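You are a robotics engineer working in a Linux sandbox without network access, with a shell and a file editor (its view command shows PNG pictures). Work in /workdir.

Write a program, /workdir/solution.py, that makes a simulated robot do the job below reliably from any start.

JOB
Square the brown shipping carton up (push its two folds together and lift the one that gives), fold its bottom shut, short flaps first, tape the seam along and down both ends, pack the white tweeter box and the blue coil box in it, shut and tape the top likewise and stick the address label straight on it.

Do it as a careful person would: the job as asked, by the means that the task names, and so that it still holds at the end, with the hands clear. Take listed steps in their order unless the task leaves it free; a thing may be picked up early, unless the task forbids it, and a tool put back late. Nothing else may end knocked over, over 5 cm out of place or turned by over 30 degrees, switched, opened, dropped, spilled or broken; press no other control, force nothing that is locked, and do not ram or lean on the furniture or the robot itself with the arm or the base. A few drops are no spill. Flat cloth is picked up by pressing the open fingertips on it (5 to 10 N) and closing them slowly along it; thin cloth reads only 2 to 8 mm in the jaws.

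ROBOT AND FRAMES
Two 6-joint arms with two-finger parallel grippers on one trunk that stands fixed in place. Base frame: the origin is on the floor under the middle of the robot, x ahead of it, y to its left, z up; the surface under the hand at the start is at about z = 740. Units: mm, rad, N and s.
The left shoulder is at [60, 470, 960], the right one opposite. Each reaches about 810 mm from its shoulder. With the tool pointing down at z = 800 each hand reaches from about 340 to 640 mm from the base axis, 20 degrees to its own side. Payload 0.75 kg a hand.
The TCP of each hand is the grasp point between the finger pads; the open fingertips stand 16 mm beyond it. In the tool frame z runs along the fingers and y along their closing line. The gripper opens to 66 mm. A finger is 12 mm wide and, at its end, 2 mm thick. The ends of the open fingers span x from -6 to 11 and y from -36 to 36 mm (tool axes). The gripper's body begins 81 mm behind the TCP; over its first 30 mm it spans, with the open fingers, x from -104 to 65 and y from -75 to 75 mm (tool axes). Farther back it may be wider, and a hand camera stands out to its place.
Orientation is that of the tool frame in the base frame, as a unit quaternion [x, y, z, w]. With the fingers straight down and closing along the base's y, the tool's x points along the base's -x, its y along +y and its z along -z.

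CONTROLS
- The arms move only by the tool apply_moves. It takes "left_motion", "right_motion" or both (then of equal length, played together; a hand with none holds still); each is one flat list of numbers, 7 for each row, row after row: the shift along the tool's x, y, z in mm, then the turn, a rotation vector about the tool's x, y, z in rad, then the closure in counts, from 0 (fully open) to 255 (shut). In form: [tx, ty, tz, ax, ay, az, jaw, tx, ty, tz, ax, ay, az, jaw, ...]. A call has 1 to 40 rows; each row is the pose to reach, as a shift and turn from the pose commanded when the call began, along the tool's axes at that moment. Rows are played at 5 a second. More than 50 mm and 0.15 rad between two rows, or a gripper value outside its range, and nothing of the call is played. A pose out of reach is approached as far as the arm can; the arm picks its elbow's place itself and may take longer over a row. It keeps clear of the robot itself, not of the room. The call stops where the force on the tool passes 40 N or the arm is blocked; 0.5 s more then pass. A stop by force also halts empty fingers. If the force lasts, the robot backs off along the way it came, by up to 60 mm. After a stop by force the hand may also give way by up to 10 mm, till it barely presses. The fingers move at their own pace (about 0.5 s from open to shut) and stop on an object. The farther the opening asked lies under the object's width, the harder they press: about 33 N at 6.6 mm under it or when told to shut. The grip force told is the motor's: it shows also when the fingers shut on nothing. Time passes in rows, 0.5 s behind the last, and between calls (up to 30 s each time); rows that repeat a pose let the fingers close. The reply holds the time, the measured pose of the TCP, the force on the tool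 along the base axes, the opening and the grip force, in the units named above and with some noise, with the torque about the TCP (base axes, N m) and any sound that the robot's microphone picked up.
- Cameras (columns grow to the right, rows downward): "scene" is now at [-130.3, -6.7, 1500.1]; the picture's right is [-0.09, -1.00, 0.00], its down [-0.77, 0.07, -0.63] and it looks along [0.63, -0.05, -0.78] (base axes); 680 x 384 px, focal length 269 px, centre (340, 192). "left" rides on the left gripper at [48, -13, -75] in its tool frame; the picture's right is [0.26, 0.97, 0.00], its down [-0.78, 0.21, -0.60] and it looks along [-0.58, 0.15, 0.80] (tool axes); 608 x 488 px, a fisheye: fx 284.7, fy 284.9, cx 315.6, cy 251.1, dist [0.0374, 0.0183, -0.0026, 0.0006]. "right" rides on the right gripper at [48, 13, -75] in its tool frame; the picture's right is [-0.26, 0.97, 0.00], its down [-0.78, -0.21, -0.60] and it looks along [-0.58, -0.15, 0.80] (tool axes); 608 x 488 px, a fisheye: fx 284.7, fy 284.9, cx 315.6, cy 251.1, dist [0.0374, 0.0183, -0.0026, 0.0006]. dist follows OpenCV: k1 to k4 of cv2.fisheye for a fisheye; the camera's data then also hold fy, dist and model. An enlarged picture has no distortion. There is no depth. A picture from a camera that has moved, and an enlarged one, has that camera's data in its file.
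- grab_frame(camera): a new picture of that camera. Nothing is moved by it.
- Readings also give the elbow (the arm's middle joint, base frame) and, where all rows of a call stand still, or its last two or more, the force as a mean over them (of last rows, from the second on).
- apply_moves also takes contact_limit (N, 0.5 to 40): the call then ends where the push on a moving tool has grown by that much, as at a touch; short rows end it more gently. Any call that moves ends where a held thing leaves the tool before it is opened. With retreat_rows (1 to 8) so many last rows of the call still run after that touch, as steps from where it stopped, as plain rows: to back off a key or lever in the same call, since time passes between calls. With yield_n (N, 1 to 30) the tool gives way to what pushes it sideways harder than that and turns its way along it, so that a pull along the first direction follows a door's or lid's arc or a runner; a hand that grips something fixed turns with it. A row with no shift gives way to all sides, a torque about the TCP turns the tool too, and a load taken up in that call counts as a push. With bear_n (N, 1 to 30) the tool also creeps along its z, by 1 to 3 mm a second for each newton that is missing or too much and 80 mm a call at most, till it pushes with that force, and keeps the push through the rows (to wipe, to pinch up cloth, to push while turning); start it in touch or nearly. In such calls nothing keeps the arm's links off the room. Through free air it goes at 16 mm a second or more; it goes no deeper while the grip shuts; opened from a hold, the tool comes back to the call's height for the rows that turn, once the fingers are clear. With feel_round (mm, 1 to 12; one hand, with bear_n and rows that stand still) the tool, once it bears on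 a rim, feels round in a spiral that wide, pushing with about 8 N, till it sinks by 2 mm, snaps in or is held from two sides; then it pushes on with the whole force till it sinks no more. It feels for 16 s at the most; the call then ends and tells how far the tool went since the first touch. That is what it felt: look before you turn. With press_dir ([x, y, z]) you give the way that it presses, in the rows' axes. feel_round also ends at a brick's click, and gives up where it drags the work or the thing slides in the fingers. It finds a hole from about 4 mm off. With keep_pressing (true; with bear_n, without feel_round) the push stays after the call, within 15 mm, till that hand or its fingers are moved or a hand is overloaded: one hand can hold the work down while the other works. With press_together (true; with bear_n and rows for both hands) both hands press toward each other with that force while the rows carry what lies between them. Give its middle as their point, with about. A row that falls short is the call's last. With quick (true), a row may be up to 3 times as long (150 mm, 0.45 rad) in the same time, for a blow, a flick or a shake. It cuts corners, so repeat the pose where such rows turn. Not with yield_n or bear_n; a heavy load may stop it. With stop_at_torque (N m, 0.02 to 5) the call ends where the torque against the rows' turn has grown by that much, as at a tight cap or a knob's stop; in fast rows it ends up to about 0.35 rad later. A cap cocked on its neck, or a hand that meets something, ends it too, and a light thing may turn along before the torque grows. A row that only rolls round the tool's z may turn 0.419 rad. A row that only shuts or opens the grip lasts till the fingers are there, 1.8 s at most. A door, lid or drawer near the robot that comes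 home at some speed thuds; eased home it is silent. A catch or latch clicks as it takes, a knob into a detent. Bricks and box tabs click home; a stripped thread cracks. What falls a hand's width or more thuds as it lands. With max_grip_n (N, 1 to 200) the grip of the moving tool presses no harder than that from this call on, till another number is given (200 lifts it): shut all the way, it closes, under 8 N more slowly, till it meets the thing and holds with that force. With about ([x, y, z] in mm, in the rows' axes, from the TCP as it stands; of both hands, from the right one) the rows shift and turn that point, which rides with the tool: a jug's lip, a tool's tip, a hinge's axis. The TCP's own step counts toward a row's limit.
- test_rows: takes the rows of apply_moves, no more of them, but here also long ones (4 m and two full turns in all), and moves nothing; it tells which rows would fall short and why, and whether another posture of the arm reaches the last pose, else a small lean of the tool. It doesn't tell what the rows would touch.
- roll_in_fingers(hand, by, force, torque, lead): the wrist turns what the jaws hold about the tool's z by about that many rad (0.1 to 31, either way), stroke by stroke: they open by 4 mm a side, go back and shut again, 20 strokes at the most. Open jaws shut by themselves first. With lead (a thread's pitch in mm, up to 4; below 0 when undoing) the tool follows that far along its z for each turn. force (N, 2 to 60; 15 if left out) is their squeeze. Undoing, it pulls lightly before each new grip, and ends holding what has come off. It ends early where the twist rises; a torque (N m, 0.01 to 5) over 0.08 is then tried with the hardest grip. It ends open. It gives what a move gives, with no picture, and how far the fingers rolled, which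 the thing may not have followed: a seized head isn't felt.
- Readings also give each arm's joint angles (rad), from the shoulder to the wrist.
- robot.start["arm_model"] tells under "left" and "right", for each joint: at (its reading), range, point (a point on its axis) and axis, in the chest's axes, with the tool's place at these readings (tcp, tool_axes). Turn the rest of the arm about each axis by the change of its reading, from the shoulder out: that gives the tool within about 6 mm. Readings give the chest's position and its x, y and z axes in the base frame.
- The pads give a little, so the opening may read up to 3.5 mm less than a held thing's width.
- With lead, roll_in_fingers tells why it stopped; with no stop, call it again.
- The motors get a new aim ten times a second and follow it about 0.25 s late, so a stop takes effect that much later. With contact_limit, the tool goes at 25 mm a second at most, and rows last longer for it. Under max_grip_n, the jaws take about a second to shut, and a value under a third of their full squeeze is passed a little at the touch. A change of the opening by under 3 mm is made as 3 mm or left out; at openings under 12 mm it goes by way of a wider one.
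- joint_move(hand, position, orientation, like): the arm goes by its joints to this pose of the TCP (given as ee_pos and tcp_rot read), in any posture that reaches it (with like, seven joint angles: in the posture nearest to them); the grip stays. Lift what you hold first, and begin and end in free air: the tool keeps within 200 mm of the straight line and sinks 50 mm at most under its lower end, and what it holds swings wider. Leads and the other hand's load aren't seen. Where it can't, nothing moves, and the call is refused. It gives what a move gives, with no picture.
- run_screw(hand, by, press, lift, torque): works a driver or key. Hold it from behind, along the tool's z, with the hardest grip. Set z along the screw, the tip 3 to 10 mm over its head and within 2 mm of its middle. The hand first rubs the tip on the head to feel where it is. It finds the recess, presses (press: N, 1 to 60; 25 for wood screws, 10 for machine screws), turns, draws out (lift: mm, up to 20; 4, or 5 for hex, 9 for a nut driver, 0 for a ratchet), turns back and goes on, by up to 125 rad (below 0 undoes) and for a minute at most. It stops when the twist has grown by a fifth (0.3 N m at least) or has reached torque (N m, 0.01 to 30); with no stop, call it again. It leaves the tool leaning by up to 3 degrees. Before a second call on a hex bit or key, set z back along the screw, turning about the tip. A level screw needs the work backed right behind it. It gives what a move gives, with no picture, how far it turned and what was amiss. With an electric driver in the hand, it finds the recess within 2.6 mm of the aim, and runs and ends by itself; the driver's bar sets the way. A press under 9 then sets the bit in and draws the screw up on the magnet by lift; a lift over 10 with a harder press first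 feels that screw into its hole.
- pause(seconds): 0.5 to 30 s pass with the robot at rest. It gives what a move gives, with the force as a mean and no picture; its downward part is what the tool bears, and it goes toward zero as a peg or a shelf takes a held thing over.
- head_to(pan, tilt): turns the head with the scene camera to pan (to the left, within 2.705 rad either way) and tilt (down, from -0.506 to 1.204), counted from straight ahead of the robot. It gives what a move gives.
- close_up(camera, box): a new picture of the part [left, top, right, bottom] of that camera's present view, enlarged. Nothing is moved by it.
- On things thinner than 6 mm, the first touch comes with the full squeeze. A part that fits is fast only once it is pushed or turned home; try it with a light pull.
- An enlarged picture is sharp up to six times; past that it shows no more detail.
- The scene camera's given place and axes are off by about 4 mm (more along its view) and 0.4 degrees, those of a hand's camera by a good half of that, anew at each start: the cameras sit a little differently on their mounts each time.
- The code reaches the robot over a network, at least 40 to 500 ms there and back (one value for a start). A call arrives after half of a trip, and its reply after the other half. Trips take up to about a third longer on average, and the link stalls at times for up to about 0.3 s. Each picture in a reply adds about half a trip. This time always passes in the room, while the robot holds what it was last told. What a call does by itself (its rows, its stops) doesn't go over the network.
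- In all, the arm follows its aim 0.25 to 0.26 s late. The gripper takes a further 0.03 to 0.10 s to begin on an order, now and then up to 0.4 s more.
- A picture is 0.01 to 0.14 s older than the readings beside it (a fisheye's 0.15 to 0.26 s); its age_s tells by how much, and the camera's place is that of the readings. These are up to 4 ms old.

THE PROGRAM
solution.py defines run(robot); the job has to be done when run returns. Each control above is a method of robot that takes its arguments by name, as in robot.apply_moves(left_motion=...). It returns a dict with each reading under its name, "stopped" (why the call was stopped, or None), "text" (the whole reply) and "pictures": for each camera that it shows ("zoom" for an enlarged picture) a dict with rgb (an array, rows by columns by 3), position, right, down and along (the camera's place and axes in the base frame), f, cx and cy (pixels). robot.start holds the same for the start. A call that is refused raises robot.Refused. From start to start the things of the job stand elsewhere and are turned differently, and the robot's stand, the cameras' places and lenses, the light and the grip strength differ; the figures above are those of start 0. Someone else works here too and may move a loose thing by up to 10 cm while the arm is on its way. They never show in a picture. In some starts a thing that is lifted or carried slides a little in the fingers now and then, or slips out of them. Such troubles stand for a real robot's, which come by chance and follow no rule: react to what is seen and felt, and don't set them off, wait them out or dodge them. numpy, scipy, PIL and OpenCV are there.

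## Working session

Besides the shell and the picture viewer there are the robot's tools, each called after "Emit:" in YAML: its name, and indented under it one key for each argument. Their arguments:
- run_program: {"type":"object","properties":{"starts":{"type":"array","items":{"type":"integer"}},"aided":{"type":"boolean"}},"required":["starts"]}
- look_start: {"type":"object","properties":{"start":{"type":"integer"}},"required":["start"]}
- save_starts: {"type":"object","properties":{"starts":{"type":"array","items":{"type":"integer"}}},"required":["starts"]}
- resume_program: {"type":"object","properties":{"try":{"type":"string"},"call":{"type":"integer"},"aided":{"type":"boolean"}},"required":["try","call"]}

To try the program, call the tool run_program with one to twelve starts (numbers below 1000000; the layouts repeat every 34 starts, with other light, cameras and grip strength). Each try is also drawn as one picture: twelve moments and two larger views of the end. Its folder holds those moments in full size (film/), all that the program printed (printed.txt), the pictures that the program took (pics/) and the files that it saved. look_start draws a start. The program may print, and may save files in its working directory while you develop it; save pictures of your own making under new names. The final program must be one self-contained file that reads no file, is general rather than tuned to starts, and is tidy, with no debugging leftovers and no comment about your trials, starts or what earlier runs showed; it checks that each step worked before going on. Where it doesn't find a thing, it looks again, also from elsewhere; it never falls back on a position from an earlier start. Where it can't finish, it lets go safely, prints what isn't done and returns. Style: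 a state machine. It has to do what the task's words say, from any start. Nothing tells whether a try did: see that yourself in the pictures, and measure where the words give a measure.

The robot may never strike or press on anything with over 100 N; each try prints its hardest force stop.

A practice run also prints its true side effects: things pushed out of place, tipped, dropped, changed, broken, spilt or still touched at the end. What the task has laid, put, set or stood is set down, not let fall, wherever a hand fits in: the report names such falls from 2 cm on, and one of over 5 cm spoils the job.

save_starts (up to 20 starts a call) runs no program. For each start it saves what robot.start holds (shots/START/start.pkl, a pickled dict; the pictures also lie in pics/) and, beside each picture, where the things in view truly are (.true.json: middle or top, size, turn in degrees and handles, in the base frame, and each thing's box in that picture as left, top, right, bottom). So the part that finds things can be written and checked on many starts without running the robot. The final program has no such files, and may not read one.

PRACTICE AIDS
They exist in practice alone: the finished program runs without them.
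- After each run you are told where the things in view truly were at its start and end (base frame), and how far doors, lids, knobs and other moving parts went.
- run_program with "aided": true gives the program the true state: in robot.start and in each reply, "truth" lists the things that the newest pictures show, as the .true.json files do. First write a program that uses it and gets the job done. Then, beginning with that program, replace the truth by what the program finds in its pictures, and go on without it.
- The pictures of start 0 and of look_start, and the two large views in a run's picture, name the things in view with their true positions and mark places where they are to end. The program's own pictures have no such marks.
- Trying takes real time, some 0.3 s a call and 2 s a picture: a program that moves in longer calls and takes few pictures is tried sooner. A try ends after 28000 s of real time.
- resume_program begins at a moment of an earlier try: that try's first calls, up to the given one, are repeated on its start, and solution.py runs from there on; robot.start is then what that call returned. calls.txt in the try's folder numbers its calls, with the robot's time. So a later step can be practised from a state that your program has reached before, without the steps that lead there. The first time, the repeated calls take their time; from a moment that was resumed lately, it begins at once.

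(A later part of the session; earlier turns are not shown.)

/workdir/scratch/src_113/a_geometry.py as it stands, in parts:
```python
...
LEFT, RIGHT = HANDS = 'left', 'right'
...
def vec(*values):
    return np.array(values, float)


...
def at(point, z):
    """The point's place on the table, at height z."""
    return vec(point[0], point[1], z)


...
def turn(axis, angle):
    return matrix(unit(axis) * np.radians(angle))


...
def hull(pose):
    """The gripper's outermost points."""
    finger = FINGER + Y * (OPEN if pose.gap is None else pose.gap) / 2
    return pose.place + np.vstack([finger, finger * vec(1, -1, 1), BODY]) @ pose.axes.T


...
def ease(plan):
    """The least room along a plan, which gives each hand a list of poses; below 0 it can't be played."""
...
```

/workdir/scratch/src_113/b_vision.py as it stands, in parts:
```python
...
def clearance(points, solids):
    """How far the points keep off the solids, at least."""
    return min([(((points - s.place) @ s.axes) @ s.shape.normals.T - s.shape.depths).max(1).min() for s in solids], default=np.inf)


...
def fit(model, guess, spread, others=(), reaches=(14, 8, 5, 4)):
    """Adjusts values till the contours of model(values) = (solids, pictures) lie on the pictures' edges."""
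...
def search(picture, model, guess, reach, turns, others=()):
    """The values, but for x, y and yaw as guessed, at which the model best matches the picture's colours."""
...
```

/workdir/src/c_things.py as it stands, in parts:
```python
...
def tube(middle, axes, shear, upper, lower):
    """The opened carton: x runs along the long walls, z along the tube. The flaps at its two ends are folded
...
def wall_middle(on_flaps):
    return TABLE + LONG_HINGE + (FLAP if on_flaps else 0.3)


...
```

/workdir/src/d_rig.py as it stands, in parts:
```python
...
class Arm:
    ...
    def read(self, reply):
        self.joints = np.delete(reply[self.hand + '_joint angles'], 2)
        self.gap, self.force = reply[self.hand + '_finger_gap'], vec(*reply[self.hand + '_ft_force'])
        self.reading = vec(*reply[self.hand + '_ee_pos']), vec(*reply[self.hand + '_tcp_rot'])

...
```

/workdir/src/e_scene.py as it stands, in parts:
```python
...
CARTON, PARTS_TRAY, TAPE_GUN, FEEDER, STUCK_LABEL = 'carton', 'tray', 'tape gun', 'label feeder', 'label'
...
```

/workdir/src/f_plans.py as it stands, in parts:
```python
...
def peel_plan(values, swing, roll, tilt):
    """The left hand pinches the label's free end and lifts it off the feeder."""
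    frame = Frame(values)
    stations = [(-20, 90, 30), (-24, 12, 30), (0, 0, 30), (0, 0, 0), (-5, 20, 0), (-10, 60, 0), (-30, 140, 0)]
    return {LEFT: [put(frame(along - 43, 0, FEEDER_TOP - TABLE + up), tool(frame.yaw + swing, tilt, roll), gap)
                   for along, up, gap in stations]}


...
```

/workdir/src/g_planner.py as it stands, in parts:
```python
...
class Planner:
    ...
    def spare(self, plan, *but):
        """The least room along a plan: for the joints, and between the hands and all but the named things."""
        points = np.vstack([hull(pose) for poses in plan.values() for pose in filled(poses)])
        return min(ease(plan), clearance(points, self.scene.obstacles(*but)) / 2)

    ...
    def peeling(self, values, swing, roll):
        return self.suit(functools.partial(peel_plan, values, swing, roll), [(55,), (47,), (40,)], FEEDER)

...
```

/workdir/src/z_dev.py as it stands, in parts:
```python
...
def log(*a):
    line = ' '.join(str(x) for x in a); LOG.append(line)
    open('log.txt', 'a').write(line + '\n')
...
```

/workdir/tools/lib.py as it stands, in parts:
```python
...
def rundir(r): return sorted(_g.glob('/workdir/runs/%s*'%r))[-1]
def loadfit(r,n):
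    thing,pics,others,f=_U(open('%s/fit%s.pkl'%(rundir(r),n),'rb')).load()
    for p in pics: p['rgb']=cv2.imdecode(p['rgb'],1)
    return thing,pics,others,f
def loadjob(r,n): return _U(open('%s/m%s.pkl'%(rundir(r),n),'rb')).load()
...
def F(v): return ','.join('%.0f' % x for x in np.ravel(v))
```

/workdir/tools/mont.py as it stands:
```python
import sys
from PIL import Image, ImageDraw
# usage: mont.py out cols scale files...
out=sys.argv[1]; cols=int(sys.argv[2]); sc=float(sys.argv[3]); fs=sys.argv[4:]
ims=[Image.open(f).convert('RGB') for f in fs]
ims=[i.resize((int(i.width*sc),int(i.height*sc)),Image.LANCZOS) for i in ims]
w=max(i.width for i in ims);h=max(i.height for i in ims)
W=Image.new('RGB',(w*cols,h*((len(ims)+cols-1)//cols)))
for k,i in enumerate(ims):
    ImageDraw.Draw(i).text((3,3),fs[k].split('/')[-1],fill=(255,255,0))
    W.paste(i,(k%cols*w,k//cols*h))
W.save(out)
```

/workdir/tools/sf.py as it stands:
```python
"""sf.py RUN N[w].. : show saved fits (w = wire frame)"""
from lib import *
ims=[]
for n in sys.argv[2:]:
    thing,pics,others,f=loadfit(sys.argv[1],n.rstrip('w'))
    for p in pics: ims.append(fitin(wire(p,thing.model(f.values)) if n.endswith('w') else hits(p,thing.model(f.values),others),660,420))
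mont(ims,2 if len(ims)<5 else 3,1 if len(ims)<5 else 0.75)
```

```bash
cd /workdir; ls runs/123_start121/pics | awk -F_ '$1>=854 && $1<=905' | grep png | tr '\n' ' '; sed -n 1,246p src/a_geometry.py | head -250
```

```text
864_zoom.png 866_zoom.png 868_zoom.png 869_left.png 879_zoom.png 881_zoom.png 882_right.png 883_zoom.png 893_zoom.png 894_right.png 897_zoom.png 898_right.png 900_zoom.png 901_right.png 904_zoom.png 905_right.png """Square, fold, tape, pack, shut and label a shipping carton with two arms.

The job is a state machine (class Job, at the end of the file). Things are found by fitting simple solid
models to the pictures; the same fit calibrates the arms and the cameras. Lengths are in mm, and angles
are in degrees except for joint angles and rotation vectors.
"""
import collections
import contextlib
import functools
import itertools
import re
from collections import namedtuple

import cv2
import numpy as np
from scipy.ndimage import map_coordinates
from scipy.spatial.transform import Rotation

# ---------------------------------------------------------------- geometry

X, Y, Z = np.eye(3)
LEFT, RIGHT = HANDS = 'left', 'right'
TABLE = 740.0


class Trouble(Exception):
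    """A step did not go as planned."""


def check(condition, complaint):
    if not condition:
        raise Trouble(complaint)


def vec(*values):
    return np.array(values, float)


def norm(v):
    return float(np.linalg.norm(v))


def unit(v):
    return np.asarray(v, float) / norm(v)


def at(point, z):
    """The point's place on the table, at height z."""
    return vec(point[0], point[1], z)


def matrix(rotvec):
    return cv2.Rodrigues(np.asarray(rotvec, float))[0]


def rotvec(rotation):
    return Rotation.from_matrix(rotation).as_rotvec()


def turn(axis, angle):
    return matrix(unit(axis) * np.radians(angle))


def sin(angle):
    return np.sin(np.radians(angle))


def cos(angle):
    return np.cos(np.radians(angle))


def heading(angle):
    return vec(cos(angle), sin(angle), 0)


def azimuth(v):
    return float(np.degrees(np.arctan2(v[1], v[0])))


def wrap(angle, period=360):
    return (angle + period / 2) % period - period / 2


def ramp(x, low, high):
    return np.clip((x - low) / (high - low), 0, 1)


def tool(toward, tilt=0.0, roll=0.0):
    """Fingers that lean from straight down toward an azimuth; at roll 0 they close across the lean."""
    return turn(Z, toward) @ turn(Y, -tilt) @ np.diag([-1.0, 1, -1]) @ turn(Z, roll)


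def flush(toward, tilt, wall):
    """A leaning tool, rolled so that the edges of its fingertips lie along the wall with the normal `wall`."""
    axes = tool(toward, tilt)
    edge = unit(np.cross(axes[:, 2], wall))
    return np.stack([edge, np.cross(axes[:, 2], edge), axes[:, 2]], 1)


Pose = namedtuple('Pose', 'place axes gap', defaults=[None])
OPEN = 66.0
TIP = vec(0, 0, 16)


def put(point, axes, gap=None, on=TIP):
    """The pose that brings the tool's point `on` to `point`."""
    return Pose(point - axes @ on, axes, gap)


def shifted(pose, by, gap=None):
    return Pose(pose.place + by, pose.axes, pose.gap if gap is None else gap)


def between(a, b, share):
    return Pose(a.place + (b.place - a.place) * share, a.axes @ matrix(rotvec(a.axes.T @ b.axes) * share), b.gap)


class Frame:
    """A thing's axes on the table, from [x, y, yaw, ...]: u along it, v across it."""

    def __init__(self, values):
        self.middle, self.yaw = at(values, TABLE), values[2]
        self.u, self.v = heading(self.yaw), heading(self.yaw + 90)

    def __call__(self, along, across=0.0, up=0.0):
        return self.middle + self.u * along + self.v * across + Z * up


def apart(a, b):
    """How far two [x, y, yaw, ...] differ; a degree counts as 3 mm."""
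    return norm((a[:3] - b[:3]) * vec(1, 1, 3))


def steps(a, b, length, angle):
    """How many steps of at most this length and angle (rad) lead from pose a to pose b."""
    return int(np.ceil(max(norm(b.place - a.place) / length, norm(rotvec(a.axes.T @ b.axes)) / angle, 1e-6)))


# ---------------------------------------------------------------- arm kinematics

SHOULDER = {LEFT: vec(60, 470, 960), RIGHT: vec(60, -470, 960)}
MIRROR = {LEFT: -1, RIGHT: 1}
UPPER_ARM, FOREARM, HAND = vec(59.55, 0, 300), 300.0, 199.7
# The joint ranges, narrowed to keep off the stretched elbow and the straight wrist.
LOWEST = np.radians([-170, -100, 35, -173, 9, -173])
HIGHEST = np.radians([170, 69, 172, 173, 124, 173])
PLATFORM = vec(180, 0, 833)
# Points on the gripper, in tool axes: a finger from its pad outward, the rail, the cameras and the wrist.
FINGER = vec((2, 2, 16), (-14, 13, -10), (11, 13, -10), (-29, 23, -40), (24, 23, -40))
BODY = vec(*itertools.product((-40, 27), (-76, -38, 0, 38, 76), (-72, -102)),
           *itertools.product((-115, -78), (-22, 22), (-90, -135)), (62, -15, -70), (62, 15, -70),
           *itertools.product((-30, 30), (-30, 30), (-150, -200)))


def about_z(a):
    c, s = np.cos(a), np.sin(a)
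    return np.array([[c, -s, 0], [s, c, 0], [0, 0, 1]])


def about_y(a):
    c, s = np.cos(a), np.sin(a)
    return np.array([[c, 0, s], [0, 1, 0], [-s, 0, c]])


def forward(hand, q):
    s = MIRROR[hand]
    upper = about_z(s * q[0]) @ about_y(q[1])
    fore = upper @ about_y(q[2])
    axes = fore @ about_z(s * q[3]) @ about_y(q[4]) @ about_z(s * q[5])
    return Pose(SHOULDER[hand] + upper @ UPPER_ARM + fore[:, 2] * FOREARM + axes[:, 2] * HAND, axes)


def wrist(hand, pose):
    return pose.place - pose.axes[:, 2] * HAND - SHOULDER[hand]


def inverse(hand, pose):
    """Joint angles for the pose; out of reach, the elbow's angle comes out beyond its range."""
    s, w = MIRROR[hand], wrist(hand, pose)
    upper, bend = norm(UPPER_ARM), np.arctan2(UPPER_ARM[0], UPPER_ARM[2])
    c = (w @ w - upper ** 2 - FOREARM ** 2) / (2 * upper * FOREARM)
    elbow = np.arccos(np.clip(c, -1, 1)) - max(c - 1, 0) * 5
    swing = np.arctan2(w[1], w[0])
    lift = np.arctan2(np.hypot(w[0], w[1]), w[2]) - np.arctan2(FOREARM * np.sin(elbow), upper + FOREARM * np.cos(elbow))
    m = (about_z(swing) @ about_y(lift + elbow)).T @ pose.axes
    return vec(s * swing, lift - bend, elbow + bend, s * np.arctan2(m[1, 2], m[0, 2]),
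               np.arccos(np.clip(m[2, 2], -1, 1)), s * np.arctan2(m[2, 1], -m[2, 0]))


def hull(pose):
    """The gripper's outermost points."""
    finger = FINGER + Y * (OPEN if pose.gap is None else pose.gap) / 2
    return pose.place + np.vstack([finger, finger * vec(1, -1, 1), BODY]) @ pose.axes.T


def room(hand, pose):
    """The room, in degrees or steps of 3 mm, that is left to the joints' ends and to the robot's own body."""
    q, w, points = inverse(hand, pose), wrist(hand, pose), hull(pose)
    joints = np.degrees(min((q - LOWEST).min(), (HIGHEST - q).min()))
    platform = np.maximum(points[:, 0] - PLATFORM[0], points[:, 2] - PLATFORM[2]).min() - 5
    return min(joints, (np.hypot(w[0], w[1]) - 175) / 3, platform / 3)


def filled(poses):
    """The poses, with more of them between."""
    path = poses[:1]
    for a, b in zip(poses, poses[1:]):
        n = steps(a, b, 40, 0.2)
        path += [between(a, b, k / n) for k in range(1, n + 1)]
    return path


def ease(plan):
    """The least room along a plan, which gives each hand a list of poses; below 0 it can't be played."""
    least = np.inf
    for hand, poses in plan.items():
        path = filled(poses)
        jump = np.abs(np.diff([inverse(hand, p) for p in path + path[-1:]], axis=0)).max()
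        least = min(least, min(room(hand, p) for p in path), 100 * (1.2 - jump))
    return least


def best(options, rating, enough=8.0):
    """The first option that is rated well enough, else the best one; with its rating."""
    found = (-np.inf, None)
    for option in options:
        found = max(found, (rating(option), option), key=lambda rated: rated[0])
        if found[0] >= enough:
            break
    return found


def choose(options, rating, what, enough=8.0):
    rated, option = best(options, rating, enough)
    check(rated > 0, f'there is no room to {what}')
    return option


def least(ratings):
    """The lowest of the ratings; those after a bad one are not worked out."""
    lowest = np.inf
    for rating in ratings:
        lowest = min(lowest, rating)
        if lowest < 0:
            break
    return lowest
```

```bash
cd /workdir; P=runs/123_start121/pics; ls $P | awk -F_ '$1>=840' | grep png | tr '\n' ' '; ls runs/123_start121/film; python3 tools/mont.py scratch/m.png 2 1 $P/869_left.png $P/868_zoom.png $P/882_right.png runs/123_start121/film/$(ls runs/123_start121/film | tail -1)
```

```text
843_zoom.png 844_zoom.png 847_zoom.png 848_left.png 849_right.png 864_zoom.png 866_zoom.png 868_zoom.png 869_left.png 879_zoom.png 881_zoom.png 882_right.png 883_zoom.png 893_zoom.png 894_right.png 897_zoom.png 898_right.png 900_zoom.png 901_right.png 904_zoom.png 905_right.png 907_zoom.png 908_right.png 915_zoom.png 917_right.png 921_zoom.png 922_zoom.png 923_zoom.png 926_zoom.png 927_left.png 928_right.png 943_zoom.png 944_zoom.png 946_zoom.png 947_left.png 957_zoom.png 958_right.png 962_zoom.png 963_right.png 966_zoom.png 967_right.png 968_zoom.png 969_right.png 972_zoom.png 973_right.png 978_zoom.png 979_right.png 982_zoom.png 983_right.png 984_zoom.png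 985_right.png 988_zoom.png 989_right.png 993_zoom.png 994_right.png 00_0s.png
01_21s.png
02_99s.png
03_175s.png
04_279s.png
05_552s.png
06_687s.png
07_946s.png
08_1173s.png
09_1450s.png
10_1990s.png
11_2118s.png
```

View /workdir/scratch/m.png

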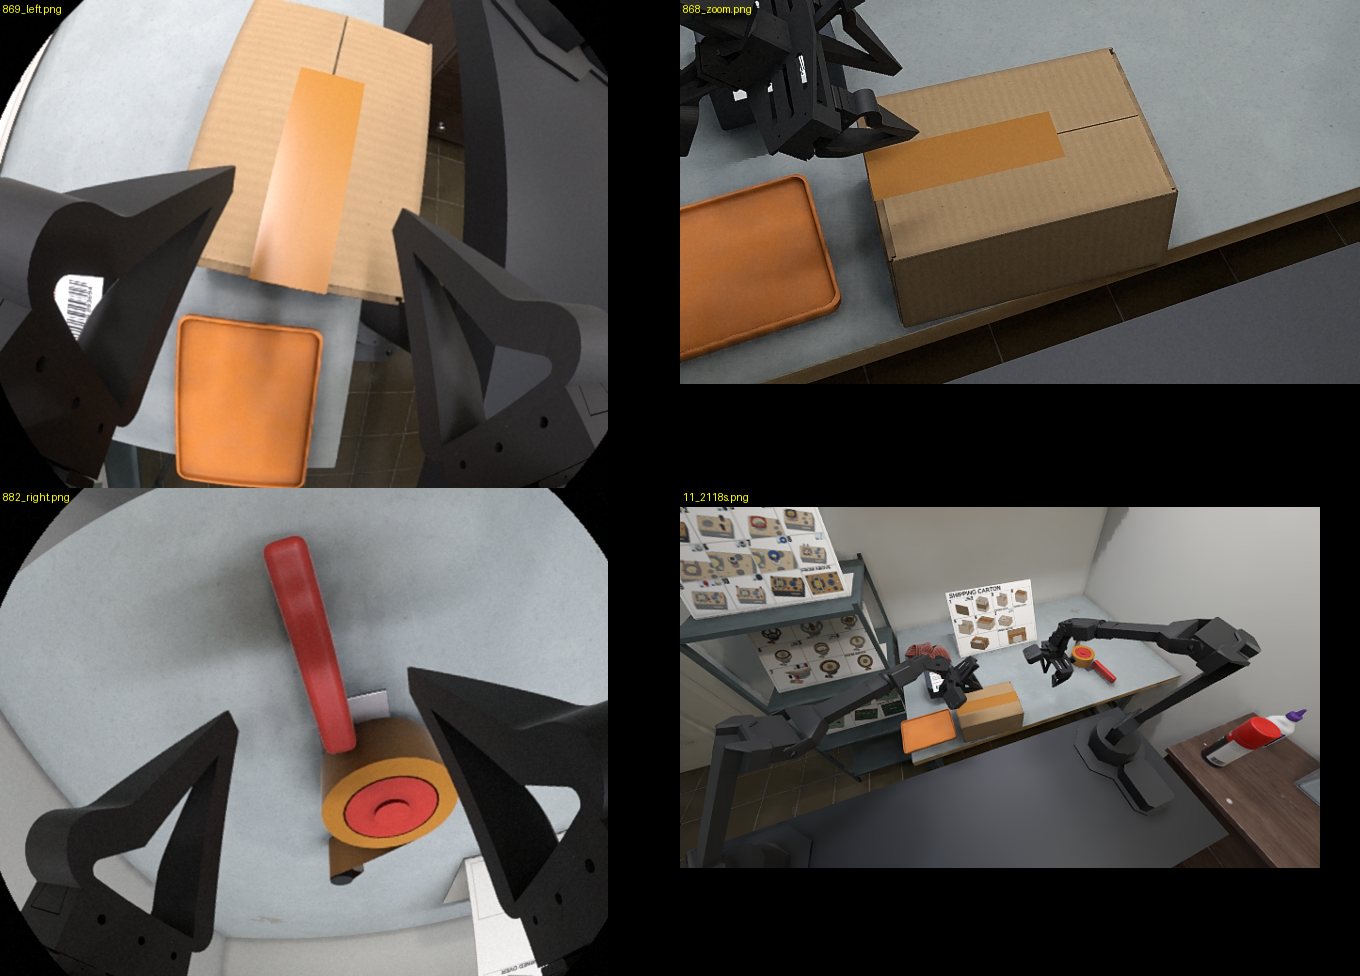

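```bash
cd /workdir; python3 tools/sf.py 123_start121 883w 880 >/dev/null; cat > scratch/t_a.py <<'E'
import sys; sys.path.insert(0,'/workdir/tools')
from lib import *
job = loadjob('123_start121', 890)
P = job.planner
print(job.pinch, {k: F(t.values) for k,t in job.things.items()})
fe = job.things[FEEDER].values
c = job.things[CARTON]; c.values = vec(346,-158,-91)
for tilt in (55,47,40):
    plan = peel_plan(fe, *job.pinch, tilt)
    print(tilt, ease(plan), [round(clearance(hull(p), c.solids)) for p in plan[LEFT]], P.spare(plan, FEEDER))
p = P.peeling(fe, *job.pinch)[1][LEFT][2]
h = hull(p); d=[clearance(x[None], c.solids) for x in h]; print(np.round(h[np.argsort(d)[:4]]), np.round(np.sort(d)[:4]), (h[np.argsort(d)[:4]]-p.place)@p.axes)
E
python3 scratch/t_a.py; cat tools/lib.py; sed -n 1,266p src/b_vision.py | grep -n "def \|^[A-Z]"
```

```text
(0, 90) {'tray': '381,68,-270', 'carton': '346,-158,-91', 'label feeder': '553,-27,-1', 'tape gun': '390,-728,4'}
55 8.794129831786831 [45, -1, 4, 4, 0, 15, 95] -0.7265256420448052
47 8.614881968354464 [52, 3, -1, -1, 1, 32, 106] -0.2877924880142463
40 1.1557650231545666 [51, -1, 7, 7, 6, 46, 106] -0.6300263291465735
[[419. -66. 847.]
 [372. -65. 840.]
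 [443. -55. 825.]
 [394. -66. 819.]] [-1.  0. 17. 17.] [[ -40.  -38.  -72.]
 [ -40.  -76. -102.]
 [ -29.  -38.  -40.]
 [ -40.  -76.  -72.]]
"""dev helper: from lib import * gives the program's names plus drawing aids"""
import glob as _g,pickle,json,time,sys,os
for _f in sorted(_g.glob('/workdir/src/[a-y]_*.py')): exec(compile(open(_f).read(),_f,'exec'),globals())
np.set_printoptions(precision=1,suppress=True,linewidth=200)
def loadpic(f):
    c=json.load(open(f.replace('.png','.json')))
    for k in ('position','right','down','along'): c[k]=np.array(c[k])
    c['rgb']=cv2.imread(f)[:,:,::-1].copy();c['maps']={};return c
def draw(pic,solids,col=(0,255,0),im=None):
    if im is None: im=np.ascontiguousarray(pic['rgb'][:,:,::-1]).copy()
    for p in outline(pic,solids,(),3).pixels: im[int(p[1]),int(p[0])]=col
    return im
def wire(pic,solids,col=(0,255,0),im=None):
    if im is None: im=np.ascontiguousarray(pic['rgb'][:,:,::-1]).copy()
    for s in solids:
        c=corners(s)
        for a,b in s.shape.edges:
            P=project(pic,np.linspace(c[a],c[b],6))
            if np.abs(P).max()<5000: cv2.polylines(im,[(P*16-8).astype(np.int32)],False,col,1,cv2.LINE_AA,4)
    return im
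def mont(ims,cols,scale=1,out='/workdir/scratch/m.png'):
    H=max(i.shape[0] for i in ims);W=max(i.shape[1] for i in ims);rows=-(-len(ims)//cols);M=np.zeros((rows*H,cols*W,3),np.uint8)
    for k,i in enumerate(ims): M[k//cols*H:k//cols*H+i.shape[0],k%cols*W:k%cols*W+i.shape[1]]=i
    cv2.imwrite(out,cv2.resize(M,None,fx=scale,fy=scale,interpolation=cv2.INTER_AREA))
def truth_of(s):
    T={}
    for c in ('scene','left','right'):
        for t in json.load(open(f'/workdir/shots/{s}/pics/000_{c}.true.json'))['things']: T[t['name'].replace('brown shipping carton','C').strip()]=t
    return T
def hits(pic,solids,others=(),reach=4,k=2,crop=True,pad=25):
    """contour points: green = edge found within 2px, red = not, blue = hidden"""
    L=outline(pic,solids,others,5);off,good,hid=edges_near(pic,L,reach)
    im=cv2.resize(np.ascontiguousarray(pic['rgb'][:,:,::-1]),None,fx=k,fy=k,interpolation=cv2.INTER_CUBIC)
    for p,n,o,g,h in zip(L.pixels,L.normals,off,good,hid):
        cv2.circle(im,tuple((p*k).astype(int)),1,(0,255,0) if g and abs(o)<2 else (0,255,255) if g else (255,0,0) if h else (0,0,255),-1)
    if crop and len(L.pixels):
        a=np.maximum(L.pixels.min(0)-pad,0).astype(int)*k;b=(L.pixels.max(0)+pad).astype(int)*k;im=im[a[1]:b[1],a[0]:b[0]]
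    return im
def truevals(T):
    V={}
    for k,nm in ((CARTON,'C'),(PARTS_TRAY,'orange parts tray'),('white','white tweeter box'),('blue','blue coil box'),(TAPE_GUN,'red tape gun'),(FEEDER,'address label')):
        if nm in T:
            c=vec(*T[nm]['centre']);y=T[nm]['yaw']
            if k==CARTON: c=c+75*heading(y)
            if k==TAPE_GUN: c=vec(*T[nm]['handles'][0])
            if k==FEEDER: y+=90
            V[k]=vec(c[0],c[1],y)
    return V
def models(): return {CARTON:flat_carton,PARTS_TRAY:tray,'white':functools.partial(box,'white'),'blue':functools.partial(box,'blue'),TAPE_GUN:resting_gun,FEEDER:feeder}
def fitin(im,W,H):
    s=min(W/im.shape[1],H/im.shape[0]);return cv2.resize(im,None,fx=s,fy=s,interpolation=cv2.INTER_AREA)
lying_gun=resting_gun
import types as _t
class _U(pickle.Unpickler):
    def persistent_load(s,k): return None if k=='ROBOT' else globals()[k]
def rundir(r): return sorted(_g.glob('/workdir/runs/%s*'%r))[-1]
def loadfit(r,n):
    thing,pics,others,f=_U(open('%s/fit%s.pkl'%(rundir(r),n),'rb')).load()
    for p in pics: p['rgb']=cv2.imdecode(p['rgb'],1)
    return thing,pics,others,f
def loadjob(r,n): return _U(open('%s/m%s.pkl'%(rundir(r),n),'rb')).load()
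def why(hand,poses):
    """what limits a path"""
    worst=(1e9,)
    for i,(a,b) in enumerate(zip(poses,poses[1:])):
        for p in filled([a,b]):
            q,w,pts=inverse(hand,p),wrist(hand,p),hull(p)
            c={**{'q%dlo'%(k+1):np.degrees(q-LOWEST)[k] for k in range(6)},**{'q%dhi'%(k+1):np.degrees(HIGHEST-q)[k] for k in range(6)},'rad':(np.hypot(w[0],w[1])-175)/3,'plat':(np.maximum(pts[:,0]-PLATFORM[0],pts[:,2]-PLATFORM[2]).min()-5)/3}
            k=min(c,key=c.get);worst=min(worst,(c[k],k,i))
    return '%3.0f %s@%d'%worst
LAY=pickle.load(open('/workdir/scratch/layouts.pkl','rb'))
def scene_of(n,away=True):
    V,edges=LAY[n];sc=Scene(None);sc.things.update({k:Thing(m,V[k]) for k,m in models().items()});sc.front,sc.left,sc.back=edges;pl=Planner(sc)
    if away:
        t=sc.things[PARTS_TRAY].values.copy();d=pl.tray_away(t)-t
        for k in (PARTS_TRAY,*BOXES): sc.things[k].values=sc.things[k].values+d
    return sc,pl
def F(v): return ','.join('%.0f' % x for x in np.ravel(v))
5:def project(picture, points):
15:def rays(picture, pixels):
28:def colours(picture):
50:def sample(picture, colour, pixels):
56:def inside(picture, pixels, rim=0):
63:Shape = namedtuple('Shape', 'corners normals depths edges faces')
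64:Solid = namedtuple('Solid', 'place axes shape colour')
68:def prism(outline, height):
81:def block(length, width, height):
86:def drum(radius, height):
90:def corners(solid):
94:def first_hit(solids, eye, directions):
107:def clearance(points, solids):
112:def skeleton(solids):
118:def carried(solids, owners, points):
124:Outline = namedtuple('Outline', 'owners points pixels normals colours behind')
125:ALIKE = {'card': ('card', 'orange'), 'orange': ('card', 'orange'), 'white': ('white', 'bright')}
128:def outline(picture, solids, others=(), spacing=8.0):
161:def edges_near(picture, line, reach, width=4):
188:    def sure(self):
192:def fit(model, guess, spread, others=(), reaches=(14, 8, 5, 4)):
207:        def misses(trial):
226:def from_above(picture, colour, middle, half, cell):
234:def search(picture, model, guess, reach, turns, others=()):
243:    def drawing(solids, half):
```

View /workdir/scratch/m.png

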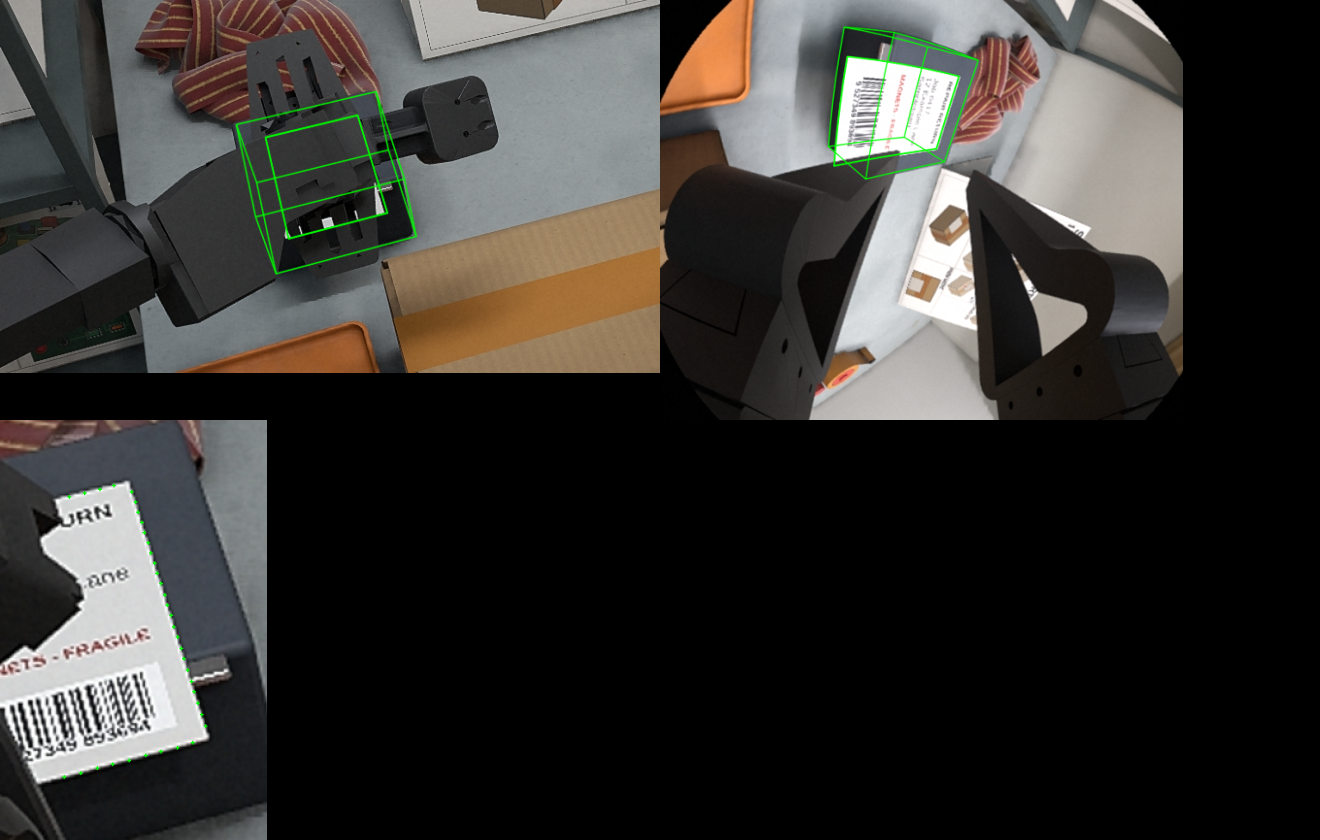

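```bash
cd /workdir; grep -n "STATE" runs/123_start107/log.txt | tr '\n' ' '; echo; awk '/STATE overbend/,0' runs/123_start107/log.txt | cut -c1-200 | head -70; sed -n 120,224p src/b_vision.py
```

```text
1:STATE survey 0 t=0 28:STATE make_room 62 t=0 51:STATE lay_out 92 t=0 61:STATE push_open 107 t=0 78:STATE raise_fold 142 t=291 83:STATE find_carton 146 t=300 90:STATE take_fold 153 t=0 91:STATE lay_out 153 t=0 93:STATE push_open 154 t=0 111:STATE find_carton 188 t=373 118:STATE take_fold 195 t=0 119:STATE lay_out 195 t=0 121:STATE push_open 196 t=0 139:STATE raise_fold 232 t=445 142:STATE overbend 234 t=0 149:STATE stand_up 246 t=0 165:STATE fold_short 272 t=0 182:STATE find_carton 296 t=669 189:STATE fold_short 303 t=0 203:STATE find_carton 332 t=728 
STATE overbend 234 t=0
  adv 238 8 r 490,-297,903 lag 4,-6,10 F13,-0,21
  m 239 l 372,-115,744 lag 2,1,-1 g0 F10,-16,-8
  m 240 l 240,231,1023 lag -0,1,-1 g0 F7,-10,2
  m 241 r 426,-201,860 lag 4,-3,6 g66 F9,1,17
  m 245 r 488,-296,976 lag 0,-2,5 g66 F-2,0,-9
  see 246 carton 438,-225,-55,93 0.97/174 bw=87 lw=93 C 437,-220,742 y-55 t0 I 400,-246,818
STATE stand_up 246 t=0
  see 247 carton 438,-225,-55,93 0.97/174 bw=87 lw=93 C 437,-220,742 y-55 t0 I 400,-246,818
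  m 248 r 322,-296,971 lag -2,2,8 g66 F4,12,-1
  see 250 carton 438,-225,-55,93 0.90/263 bw=87 lw=93 rw=93 C 437,-220,742 y-55 t0 I 400,-246,818
  m 251 r 318,-300,898 lag -0,3,4 g66 F1,2,7
  m 252 r 315,-298,894 lag -3,5,1 g66 F2,2,7
  m 253 r 316,-301,892 lag -2,1,-1 g66 F-2,4,6
  m 254 r 318,-298,893 lag 0,5,0 g66 F-4,-10,2
  m 255 r 363,-271,892 lag -0,1,-1 g66 F-8,-7,4
  m 256 r 363,-271,925 lag 3,3,10 g3 F3,-1,-8
  m 257 r 443,-272,1000 lag 3,-3,6 g2 F21,17,4
  adv 267 36.73757016001006 r 445,-272,963 lag 4,-2,6 F14,13,23
  m 268 r 444,-271,963 lag 3,-1,5 g30 F4,4,1
  m 269 r 443,-271,1030 lag 2,-2,-2 g30 F-19,-17,-9
  m 271 r 302,-743,1043 lag 1,-3,-1 g30 F12,-12,6
  see 272 carton 385,-262,-91,0,0,-7,6 0.63/93 bb=-12 bw=98 lw=82 rw=82 C 291,-245,862 y-90 t88 I 367,-245,909
STATE fold_short 272 t=0
  see 273 carton 386,-262,-91,0,1,-6,6 0.63/92 lw=82 rw=82 C 291,-245,862 y-90 t88 I 367,-245,909
  see 274 carton 385,-261,-91,0,3,-7,5 0.62/91 lw=82 rw=82 C 291,-245,862 y-90 t88 I 367,-245,909
  m 275 l 384,-124,933 lag -2,-1,-2 g0 F-14,16,-0
  m 276 r 381,-402,936 lag -2,-3,1 g0 F0,-2,6
  see 279 carton 384,-261,-99,7,2,-7,5 0.66/172 bb=-12 bw=98 lw=82 rw=82 C 291,-245,862 y-90 t88 I 367,-245,909
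  m 280 l 405,-124,934 lag 0,1,-1 g0 F12,-13,-2
  m 281 r 362,-395,939 lag -1,1,4 g0 F13,-3,-0
  see 284 carton 368,-268,-91,2,5,0,-9 0.57/140 bb=-12 bw=98 lw=82 rw=82 C 291,-245,862 y-90 t88 I 367,-245,909
  m 285 l 368,-130,937 lag -1,-0,2 g0 F0,-1,6
  m 286 r 366,-402,938 lag -0,3,3 g0 F-10,3,-2
  see 289 carton 383,-261,-99,3,1,-7,6 0.64/158 bb=-12 bw=98 lw=82 rw=82 C 291,-245,862 y-90 t88 I 367,-245,909
  m 290 l 405,-124,932 lag 1,1,-3 g0 F7,-10,-4
  m 291 r 362,-400,937 lag -1,-4,2 g0 F13,-5,-0
  see 294 carton 367,-268,-91,2,5,0,-10 0.57/138 bb=-12 bw=98 lw=82 rw=82 C 291,-245,862 y-90 t88 I 367,-245,909
  m 295 l 406,-124,936 lag 0,-0,2 g12 F2,-2,0 r 361,-400,939 lag -1,0,2 g12 F13,-1,-3
  m 296 l 397,-94,979 lag -1,0,-1 g12 F13,-16,-1 r 358,-421,994 lag -0,1,4 g12 F2,2,-9
STATE find_carton 296 t=669
  m 297 l 239,231,1025 lag -1,1,1 g12 F8,-8,3
  m 298 r 304,-744,1038 lag 4,-4,-6 g12 F-10,11,-8
  see 300 carton 377,-255,-91,0,-1,-6,-1 0.60/88 bb=-12 bw=98 lw=82 rw=82 C 291,-245,862 y-90 t88 I 367,-245,909
  see 301 carton 440,-273,-102,88 0.51/79 lw=82 rw=82 C 291,-245,862 y-90 t88 I 367,-245,909
  see 302 carton 392,-267,-91,90,90,-6,10 0.54/93 lw=82 rw=82 C 291,-245,862 y-90 t88 I 367,-245,909
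  see 303 carton 460,-291,-91,90,90,52,49 0.38/63 lw=82 rw=82 C 291,-245,862 y-90 t88 I 367,-245,909
STATE fold_short 303 t=0
  see 304 carton 384,-261,-91,0,0,-7,5 0.59/87 lw=82 rw=82 C 291,-245,862 y-90 t88 I 367,-245,909
  see 305 carton 385,-262,-99,4,2,-7,4 0.75/115 lw=82 rw=82 C 291,-245,862 y-90 t88 I 367,-245,909
  m 306 l 407,-125,935 lag -1,1,-0 g0 F-9,12,-0
  m 307 r 361,-401,937 lag -2,-3,2 g0 F12,-5,-1
  see 310 carton 383,-260,-99,8,1,-7,5 0.63/152 bb=-12 bw=98 lw=82 rw=82 C 291,-245,862 y-90 t88 I 367,-245,909
  m 311 l 404,-134,861 lag -0,0,1 g0 F4,-4,5 r 361,-386,860 lag -2,0,0 g0 F2,-1,7
  m 312 r 362,-387,859 lag -0,-1,-1 g0 F-12,1,0
  m 313 l 403,-134,858 lag -1,1,-2 g0 F-12,15,2
  m 314 l 403,-135,859 lag -1,-0,-1 g0 F-12,16,2
  m 315 l 403,-148,861 lag 1,1,1 g0 F-13,18,2
  adv 330 None r 372,-354,858 lag 3,-12,-2 F-12,-18,5 l 416,-141,860 lag 14,8,0 F-3,16,3
  m 331 l 416,-141,859 lag 1,-0,-1 g12 F-12,17,2 r 372,-353,858 lag 0,1,-0 g12 F-12,-2,2
  m 332 l 406,-112,906 lag -1,-1,-0 g12 F12,-18,-5 r 366,-372,912 lag -2,3,0 g12 F0,1,-10
STATE find_carton 332 t=728
  m 333 l 240,229,1024 lag 0,-1,0 g12 F6,-10,2
  m 334 r 304,-744,1038 lag 3,-4,-6 g12 F-8,10,-7
  see 336 carton 376,-236,-81,0,-3,0,0 0.17/29 bb=-12 bw=115 lw=65 rb=6 rw=65 C 296,-213,862 y-80 t88 I 370,-201,909
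  see 337 carton 430,-261,-107,89 0.48/69 lw=65 rb=6 rw=65 C 296,-213,862 y-80 t88 I 370,-201,909
  see 338 carton 380,-269,-82,90,90,0,-0 0.42/69 lw=65 rb=6 rw=65 C 296,-213,862 y-80 t88 I 370,-201,909
  see 339 carton 451,-260,-81,90,90,57,43 0.34/63 lw=65 rb=6 rw=65 C 296,-213,862 y-80 t88 I 370,-201,909
    places, axes = np.array([s.place for s in solids]), np.array([s.axes for s in solids])
    return places[owners] + np.einsum('nij,nj->ni', axes[owners], points)


Outline = namedtuple('Outline', 'owners points pixels normals colours behind')
ALIKE = {'card': ('card', 'orange'), 'orange': ('card', 'orange'), 'white': ('white', 'bright')}


def outline(picture, solids, others=(), spacing=8.0):
    """Points on the solids' visible contours where the colour should change, with outward normals."""
    eye, owners, points, tangents = picture['position'], [], [], []
    for i, solid in enumerate(solids):
        shape = solid.shape
        facing = shape.normals @ ((eye - solid.place) @ solid.axes) > shape.depths
        contour = facing[shape.faces[:, 0]] != facing[shape.faces[:, 1]]
        for a, b in shape.corners[shape.edges[contour & (solid.colour not in (None, 'dark'))]]:
            n = int(norm(b - a) / spacing)
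            owners += [i] * n
            points += [a + (b - a) * (k + 1) / (n + 1) for k in range(n)]
            tangents += [solid.axes @ unit(b - a)] * n
    owners, points = np.array(owners), np.array(points)
    places = carried(solids, owners, points)
    pixels = project(picture, places)
    along = project(picture, places + np.array(tangents)) - pixels
    normals = along[:, ::-1] * vec(1, -1) / (np.linalg.norm(along, axis=1, keepdims=True) + 1e-9)
    middles = np.array([corners(s).mean(0) for s in solids])[owners]
    normals *= -np.sign(((project(picture, places + (middles - places) * 0.01) - pixels) * normals).sum(1))[:, None]
    solids = [*solids, *others]
    names = np.array([str(s.colour) for s in solids] + ['table'])
    distance = np.linalg.norm(places - eye, axis=1)
    keep = inside(picture, pixels, 6) & ((places - eye) @ picture['along'] > 0.45 * distance)
    owners, points, pixels, normals, distance = (a[keep] for a in (owners, points, pixels, normals, distance))
    hit, depth = first_hit(solids, eye, rays(picture, pixels - normals * 0.3))
    keep = (names[hit] == names[owners]) & (depth > distance - 15)
    for out in (1.5, 4):
        hit, depth = first_hit(solids, eye, rays(picture, pixels + normals * out))
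        alike = [other in ALIKE.get(own, (own,)) for own, other in zip(names[owners], names[hit])]
        keep &= ~np.array(alike, bool) & (depth > distance - 4)
    return Outline(owners[keep], points[keep], pixels[keep], normals[keep], names[owners][keep], names[hit][keep])


def edges_near(picture, line, reach, width=4):
    """How far out from each contour point its colour ends, whether it does, and whether an arm hides it."""
    offsets = np.arange(-reach - width, reach + width + 1)
    pixels = line.pixels[:, None] + line.normals[:, None] * offsets[:, None]
    profile = np.zeros(pixels.shape[:2])
    for colour in set(line.colours):
        profile[line.colours == colour] = sample(picture, colour, pixels[line.colours == colour])
    side = np.linspace(0.5, 1, width)
    windows = functools.partial(np.lib.stride_tricks.sliding_window_view, window_shape=2 * width + 1, axis=1)
    drop = windows(profile) @ np.r_[side, 0, -side[::-1]] / side.sum()
    hidden = windows(sample(picture, 'dark', pixels))[:, :, width + 2:].mean(2) > 0.5
    hidden &= (line.behind != 'dark')[:, None]
    best = np.argmax(drop * ~hidden - 0.25 * np.abs(offsets[width:-width]) / reach, 1)
    rows = np.arange(len(best))
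    near = pixels[rows[:, None], best[:, None] + width + np.arange(-3, 4)] - 0.5
    rgb = np.stack([map_coordinates(picture['rgb'][..., k], [near[..., 1], near[..., 0]], float, 1, 'nearest')
                    for k in range(3)], -1)
    rgb -= rgb[:, -1:]
    covered = np.clip((rgb * rgb[:, :1]).sum(2) / ((rgb[:, :1] ** 2).sum(2) + 1e-6), 0, 1).sum(1)
    good = (drop[rows, best] > 0.45) & ~hidden[rows, best] & (0 < best) & (best < 2 * reach)
    return best - reach + np.clip(covered - 3.5, -1.5, 1.5), good, hidden[:, reach]


class Fit(namedtuple('Fit', 'values share count')):
    """Fitted values, with the share and the count of the contour points that lie on edges."""

    @property
    def sure(self):
        return self.share > 0.5 and self.count >= 20


def fit(model, guess, spread, others=(), reaches=(14, 8, 5, 4)):
    """Adjusts values till the contours of model(values) = (solids, pictures) lie on the pictures' edges."""
    guess, spread = np.array(guess, float), np.array(spread, float)
    values = guess.copy()
    for reach in reaches:
        solids, pictures = model(values)
        found, visible = [], 0
        for i, picture in enumerate(pictures):
            line = outline(picture, solids, others)
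            if len(line.owners):
                offset, good, hidden = edges_near(picture, line, reach)
                visible += (good | ~hidden).sum()
                targets = line.pixels + line.normals * offset[:, None]
                found.append((i, line.owners[good], line.points[good], line.normals[good], targets[good]))

        def misses(trial):
            solids, pictures = model(trial)
            return np.concatenate([((project(pictures[i], carried(solids, owners, points)) - targets) * normals).sum(1)
                                   for i, owners, points, normals, targets in found] + [[]])

        miss = misses(values)
        if len(miss) < 8:
            return Fit(values, 0.0, 0)
        slopes = np.stack([(misses(values + step * 0.01) - miss) / 0.01 for step in np.diag(spread)], 1)
        change = np.zeros(len(values))
        for scale in (reach / 2, reach / 3, max(1, reach / 5), max(0.8, reach / 8)):
            weight = 0.25 / (1 + ((miss + slopes @ change) / scale) ** 2) ** 2
            change = -np.linalg.solve(slopes.T @ (slopes * weight[:, None]) + np.eye(len(values)),
                                      slopes.T @ (weight * miss) + (values - guess) / spread)
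        values = values + change * spread
    count = int((np.abs(miss + slopes @ change) < 3).sum())
    return Fit(values, count / visible, count)
```

```bash
cd /workdir; for r in runs/123_start1* runs/119_start*; do echo -n "$(basename $r): "; awk '/STATE overbend/{o=1} /STATE fold_long/{exit} o&&/see .* carton/{n=split($0,a," "); s=""; for(i=1;i<=n;i++) if (a[i] ~ /^(lw|rw|fw|bw)=/) {s=a[i]; break}; printf "%s ", s}' $r/log.txt; echo; done
```

```text
123_start106: 
123_start107: bw=87 bw=87 bw=87 bw=98 lw=82 lw=82 bw=98 bw=98 bw=98 bw=98 bw=98 lw=82 lw=82 lw=82 lw=82 lw=82 bw=98 bw=115 lw=65 lw=65 lw=65 
123_start109: bw=87 bw=87 bw=87 bw=91 lw=89 lw=89 bw=91 
123_start112: bw=87 bw=87 bw=87 bw=91 lw=89 lw=89 bw=91 
123_start116: bw=87 bw=87 bw=87 bw=90 lw=90 lw=90 bw=90 
123_start117: bw=87 bw=87 bw=87 bw=90 lw=90 lw=90 bw=90 
123_start118: bw=87 bw=87 bw=87 bw=91 lw=89 lw=89 bw=91 
123_start119: bw=87 bw=87 bw=87 bw=91 lw=89 lw=89 bw=91 
123_start120: bw=87 bw=87 bw=87 bw=91 lw=89 lw=89 bw=91 
123_start121: bw=87 bw=87 bw=87 bw=94 lw=86 lw=86 bw=94 bw=94 bw=99 bw=99 bw=99 bw=92 bw=92 bw=92 
123_start124: bw=87 bw=87 bw=87 bw=89 lw=91 lw=91 bw=89 bw=90 bw=90 bw=90 
123_start130: bw=87 bw=87 bw=87 bw=92 lw=88 lw=88 bw=92 
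119_start69: bw=87 bw=87 bw=87 bw=89 lw=91 lw=91 bw=89 bw=90 bw=90 bw=90 
119_start70: bw=87 bw=87 bw=87 bw=94 lw=86 lw=86 bw=94 bw=94 
119_start73: 
119_start76: bw=87 bw=87 bw=87 bw=90 lw=90 lw=90 bw=90 
119_start79: bw=87 bw=87 bw=87 bw=92 lw=88 lw=88 bw=92 
119_start80: bw=87 bw=87 bw=87 bw=90 lw=90 lw=90 bw=90 
119_start81: bw=87 bw=87 bw=87 bw=92 lw=88 lw=88 bw=92 
119_start86: bw=87 bw=87 bw=87 bw=91 lw=89 lw=89 bw=91 
119_start92: bw=87 bw=87 bw=87 bw=92 lw=88 lw=88 bw=92 bw=95 bw=95 bw=95 bw=95 
119_start93: bw=87 bw=87 bw=87 bw=91 lw=89 lw=89 bw=91 
119_start96: bw=87 bw=87 bw=87 bw=90 lw=90 lw=90 bw=90 
119_start99: bw=87 bw=87 bw=87 bw=91 lw=89 lw=89 bw=91 
```

```bash
cd /workdir; cat > scratch/t_b.py <<'E'
import sys,re; sys.path.insert(0,'/workdir/tools')
from lib import *
def sheared(values, on_flaps=True):
    return tube(at(values, wall_middle(on_flaps)), turn(Z, values[2]), values[7], values[3:7], [90 * (not on_flaps)] * 4)
for r in sys.argv[1:]:
    L=open(rundir(r)+'/log.txt').read()
    L=L[L.index('STATE stand_up'):]; L=L[:L.index('STATE fold_long')] if 'STATE fold_long' in L else L
    for m in re.finditer(r'see (\d+) carton (\S+) (\S+) (.*)',L):
        if m[2].count(',')!=6: continue
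        th,pics,others,f=loadfit(r,m[1])
        if th.values[3]>45: continue
        g=np.r_[th.values,90]
        gs=[g,np.r_[search(pics[0],sheared,g,110,range(-30,31,6),others)]]
        fs=[fit(lambda v:(sheared(v),pics),x,np.r_[th.spread,5],others) for x in gs]
        n=max(fs,key=lambda f:f.count*f.share)
        t=re.search(r'lw=(\d+).*C (\S+) y(\S+)',m[4])
        print(r[-3:],m[1],len(pics),m[2].split(',')[:3],m[3],'->',F(n.values[[0,1,2,7]]),'%.2f/%d'%(n.share,n.count),t and t.groups())
E
python3 scratch/t_b.py 123_start107 123_start121 119_start92 123_start124
```

```text
107 272 1 ['385', '-262', '-91'] 0.63/93 -> 368,-258,-91,82 0.94/149 ('82', '291,-245,862', '-90')
107 273 1 ['386', '-262', '-91'] 0.63/92 -> 368,-258,-91,82 0.95/148 ('82', '291,-245,862', '-90')
107 274 1 ['385', '-261', '-91'] 0.62/91 -> 368,-258,-91,82 0.93/146 ('82', '291,-245,862', '-90')
107 279 3 ['384', '-261', '-99'] 0.66/172 -> 366,-257,-91,82 0.94/271 ('82', '291,-245,862', '-90')
107 284 3 ['368', '-268', '-91'] 0.57/140 -> 368,-257,-91,82 0.90/228 ('82', '291,-245,862', '-90')
107 289 3 ['383', '-261', '-99'] 0.64/158 -> 366,-257,-91,82 0.93/229 ('82', '291,-245,862', '-90')
107 294 3 ['367', '-268', '-91'] 0.57/138 -> 368,-257,-91,82 0.90/226 ('82', '291,-245,862', '-90')
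107 300 1 ['377', '-255', '-91'] 0.60/88 -> 368,-258,-91,82 0.94/149 ('82', '291,-245,862', '-90')
107 304 1 ['384', '-261', '-91'] 0.59/87 -> 369,-258,-91,82 0.93/145 ('82', '291,-245,862', '-90')
107 305 1 ['385', '-262', '-99'] 0.75/115 -> 368,-258,-91,82 0.94/148 ('82', '291,-245,862', '-90')
107 310 3 ['383', '-260', '-99'] 0.63/152 -> 368,-257,-91,83 0.92/231 ('82', '291,-245,862', '-90')
107 336 1 ['376', '-236', '-81'] 0.17/29 -> 387,-226,-81,81 0.53/87 ('65', '296,-213,862', '-80')
121 230 1 ['342', '-209', '-89'] 0.87/122 -> 323,-201,-89,85 0.99/142 ('86', '247,-200,862', '-89')
121 231 1 ['342', '-209', '-89'] 0.87/122 -> 325,-202,-89,86 1.00/139 ('86', '247,-200,862', '-89')
121 232 1 ['342', '-209', '-89'] 0.87/122 -> 324,-201,-89,85 1.00/141 ('86', '247,-200,862', '-89')
121 237 3 ['335', '-203', '-94'] 0.73/168 -> 327,-202,-89,86 0.77/183 ('86', '247,-200,862', '-89')
121 242 3 ['335', '-203', '-94'] 0.76/179 -> 327,-203,-89,86 0.76/188 ('86', '247,-200,862', '-89')
121 257 1 ['375', '-151', '-86'] 0.56/94 -> 355,-151,-87,82 0.99/117 ('81', '271,-144,866', '-86')
121 258 1 ['374', '-151', '-86'] 0.60/99 -> 355,-151,-87,82 0.98/120 ('81', '271,-144,866', '-86')
121 263 3 ['371', '-149', '-88'] 0.57/133 -> 360,-152,-87,83 0.73/183 ('81', '271,-144,866', '-86')
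121 277 1 ['350', '-154', '-92'] 0.86/131 -> 348,-153,-92,90 0.84/125 ('88', '261,-148,862', '-91')
121 278 1 ['349', '-154', '-92'] 0.82/110 -> 348,-155,-92,89 0.83/112 ('88', '261,-148,862', '-91')
121 283 3 ['344', '-151', '-92'] 0.78/237 -> 337,-151,-91,87 0.89/274 ('88', '261,-148,862', '-91')
t92 246 1 ['372', '-204', '-92'] 0.96/136 -> 366,-203,-89,87 0.97/146 ('88', '294,-204,862', '-89')
t92 247 1 ['372', '-203', '-92'] 0.94/131 -> 367,-203,-89,87 0.98/144 ('88', '294,-204,862', '-89')
t92 248 1 ['372', '-203', '-92'] 0.93/131 -> 367,-203,-89,87 0.98/146 ('88', '294,-204,862', '-89')
t92 253 3 ['372', '-204', '-92'] 0.82/195 -> 368,-203,-90,88 0.88/214 ('88', '294,-204,862', '-89')
t92 269 1 ['379', '-154', '-90'] 0.88/98 -> 368,-153,-89,85 0.98/102 ('85', '295,-152,862', '-89')
t92 270 1 ['383', '-156', '-89'] 0.81/116 -> 368,-153,-89,85 0.98/103 ('85', '295,-152,862', '-89')
t92 275 3 ['375', '-152', '-92'] 0.67/199 -> 365,-154,-88,84 0.90/275 ('85', '295,-152,862', '-89')
t92 280 3 ['375', '-152', '-92'] 0.70/219 -> 365,-154,-88,84 0.90/286 ('85', '295,-152,862', '-89')
124 179 1 ['320', '-211', '-90'] 0.98/165 -> 322,-211,-91,90 0.99/166 ('91', '243,-213,866', '-91')
124 180 1 ['320', '-211', '-90'] 0.97/168 -> 321,-211,-90,90 0.99/168 ('91', '243,-213,866', '-91')
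124 181 1 ['321', '-211', '-90'] 0.98/169 -> 321,-211,-90,90 0.99/171 ('91', '243,-213,866', '-91')
124 186 3 ['321', '-211', '-90'] 0.89/262 -> 322,-211,-91,91 0.95/275 ('91', '243,-213,866', '-91')
124 202 1 ['360', '-155', '-93'] 0.89/152 -> 360,-155,-93,90 0.90/156 ('90', '283,-154,866', '-93')
124 203 1 ['361', '-155', '-93'] 0.92/155 -> 360,-155,-93,90 0.92/142 ('90', '283,-154,866', '-93')
124 208 3 ['360', '-155', '-93'] 0.91/309 -> 358,-155,-93,89 0.88/302 ('90', '283,-154,866', '-93')
```

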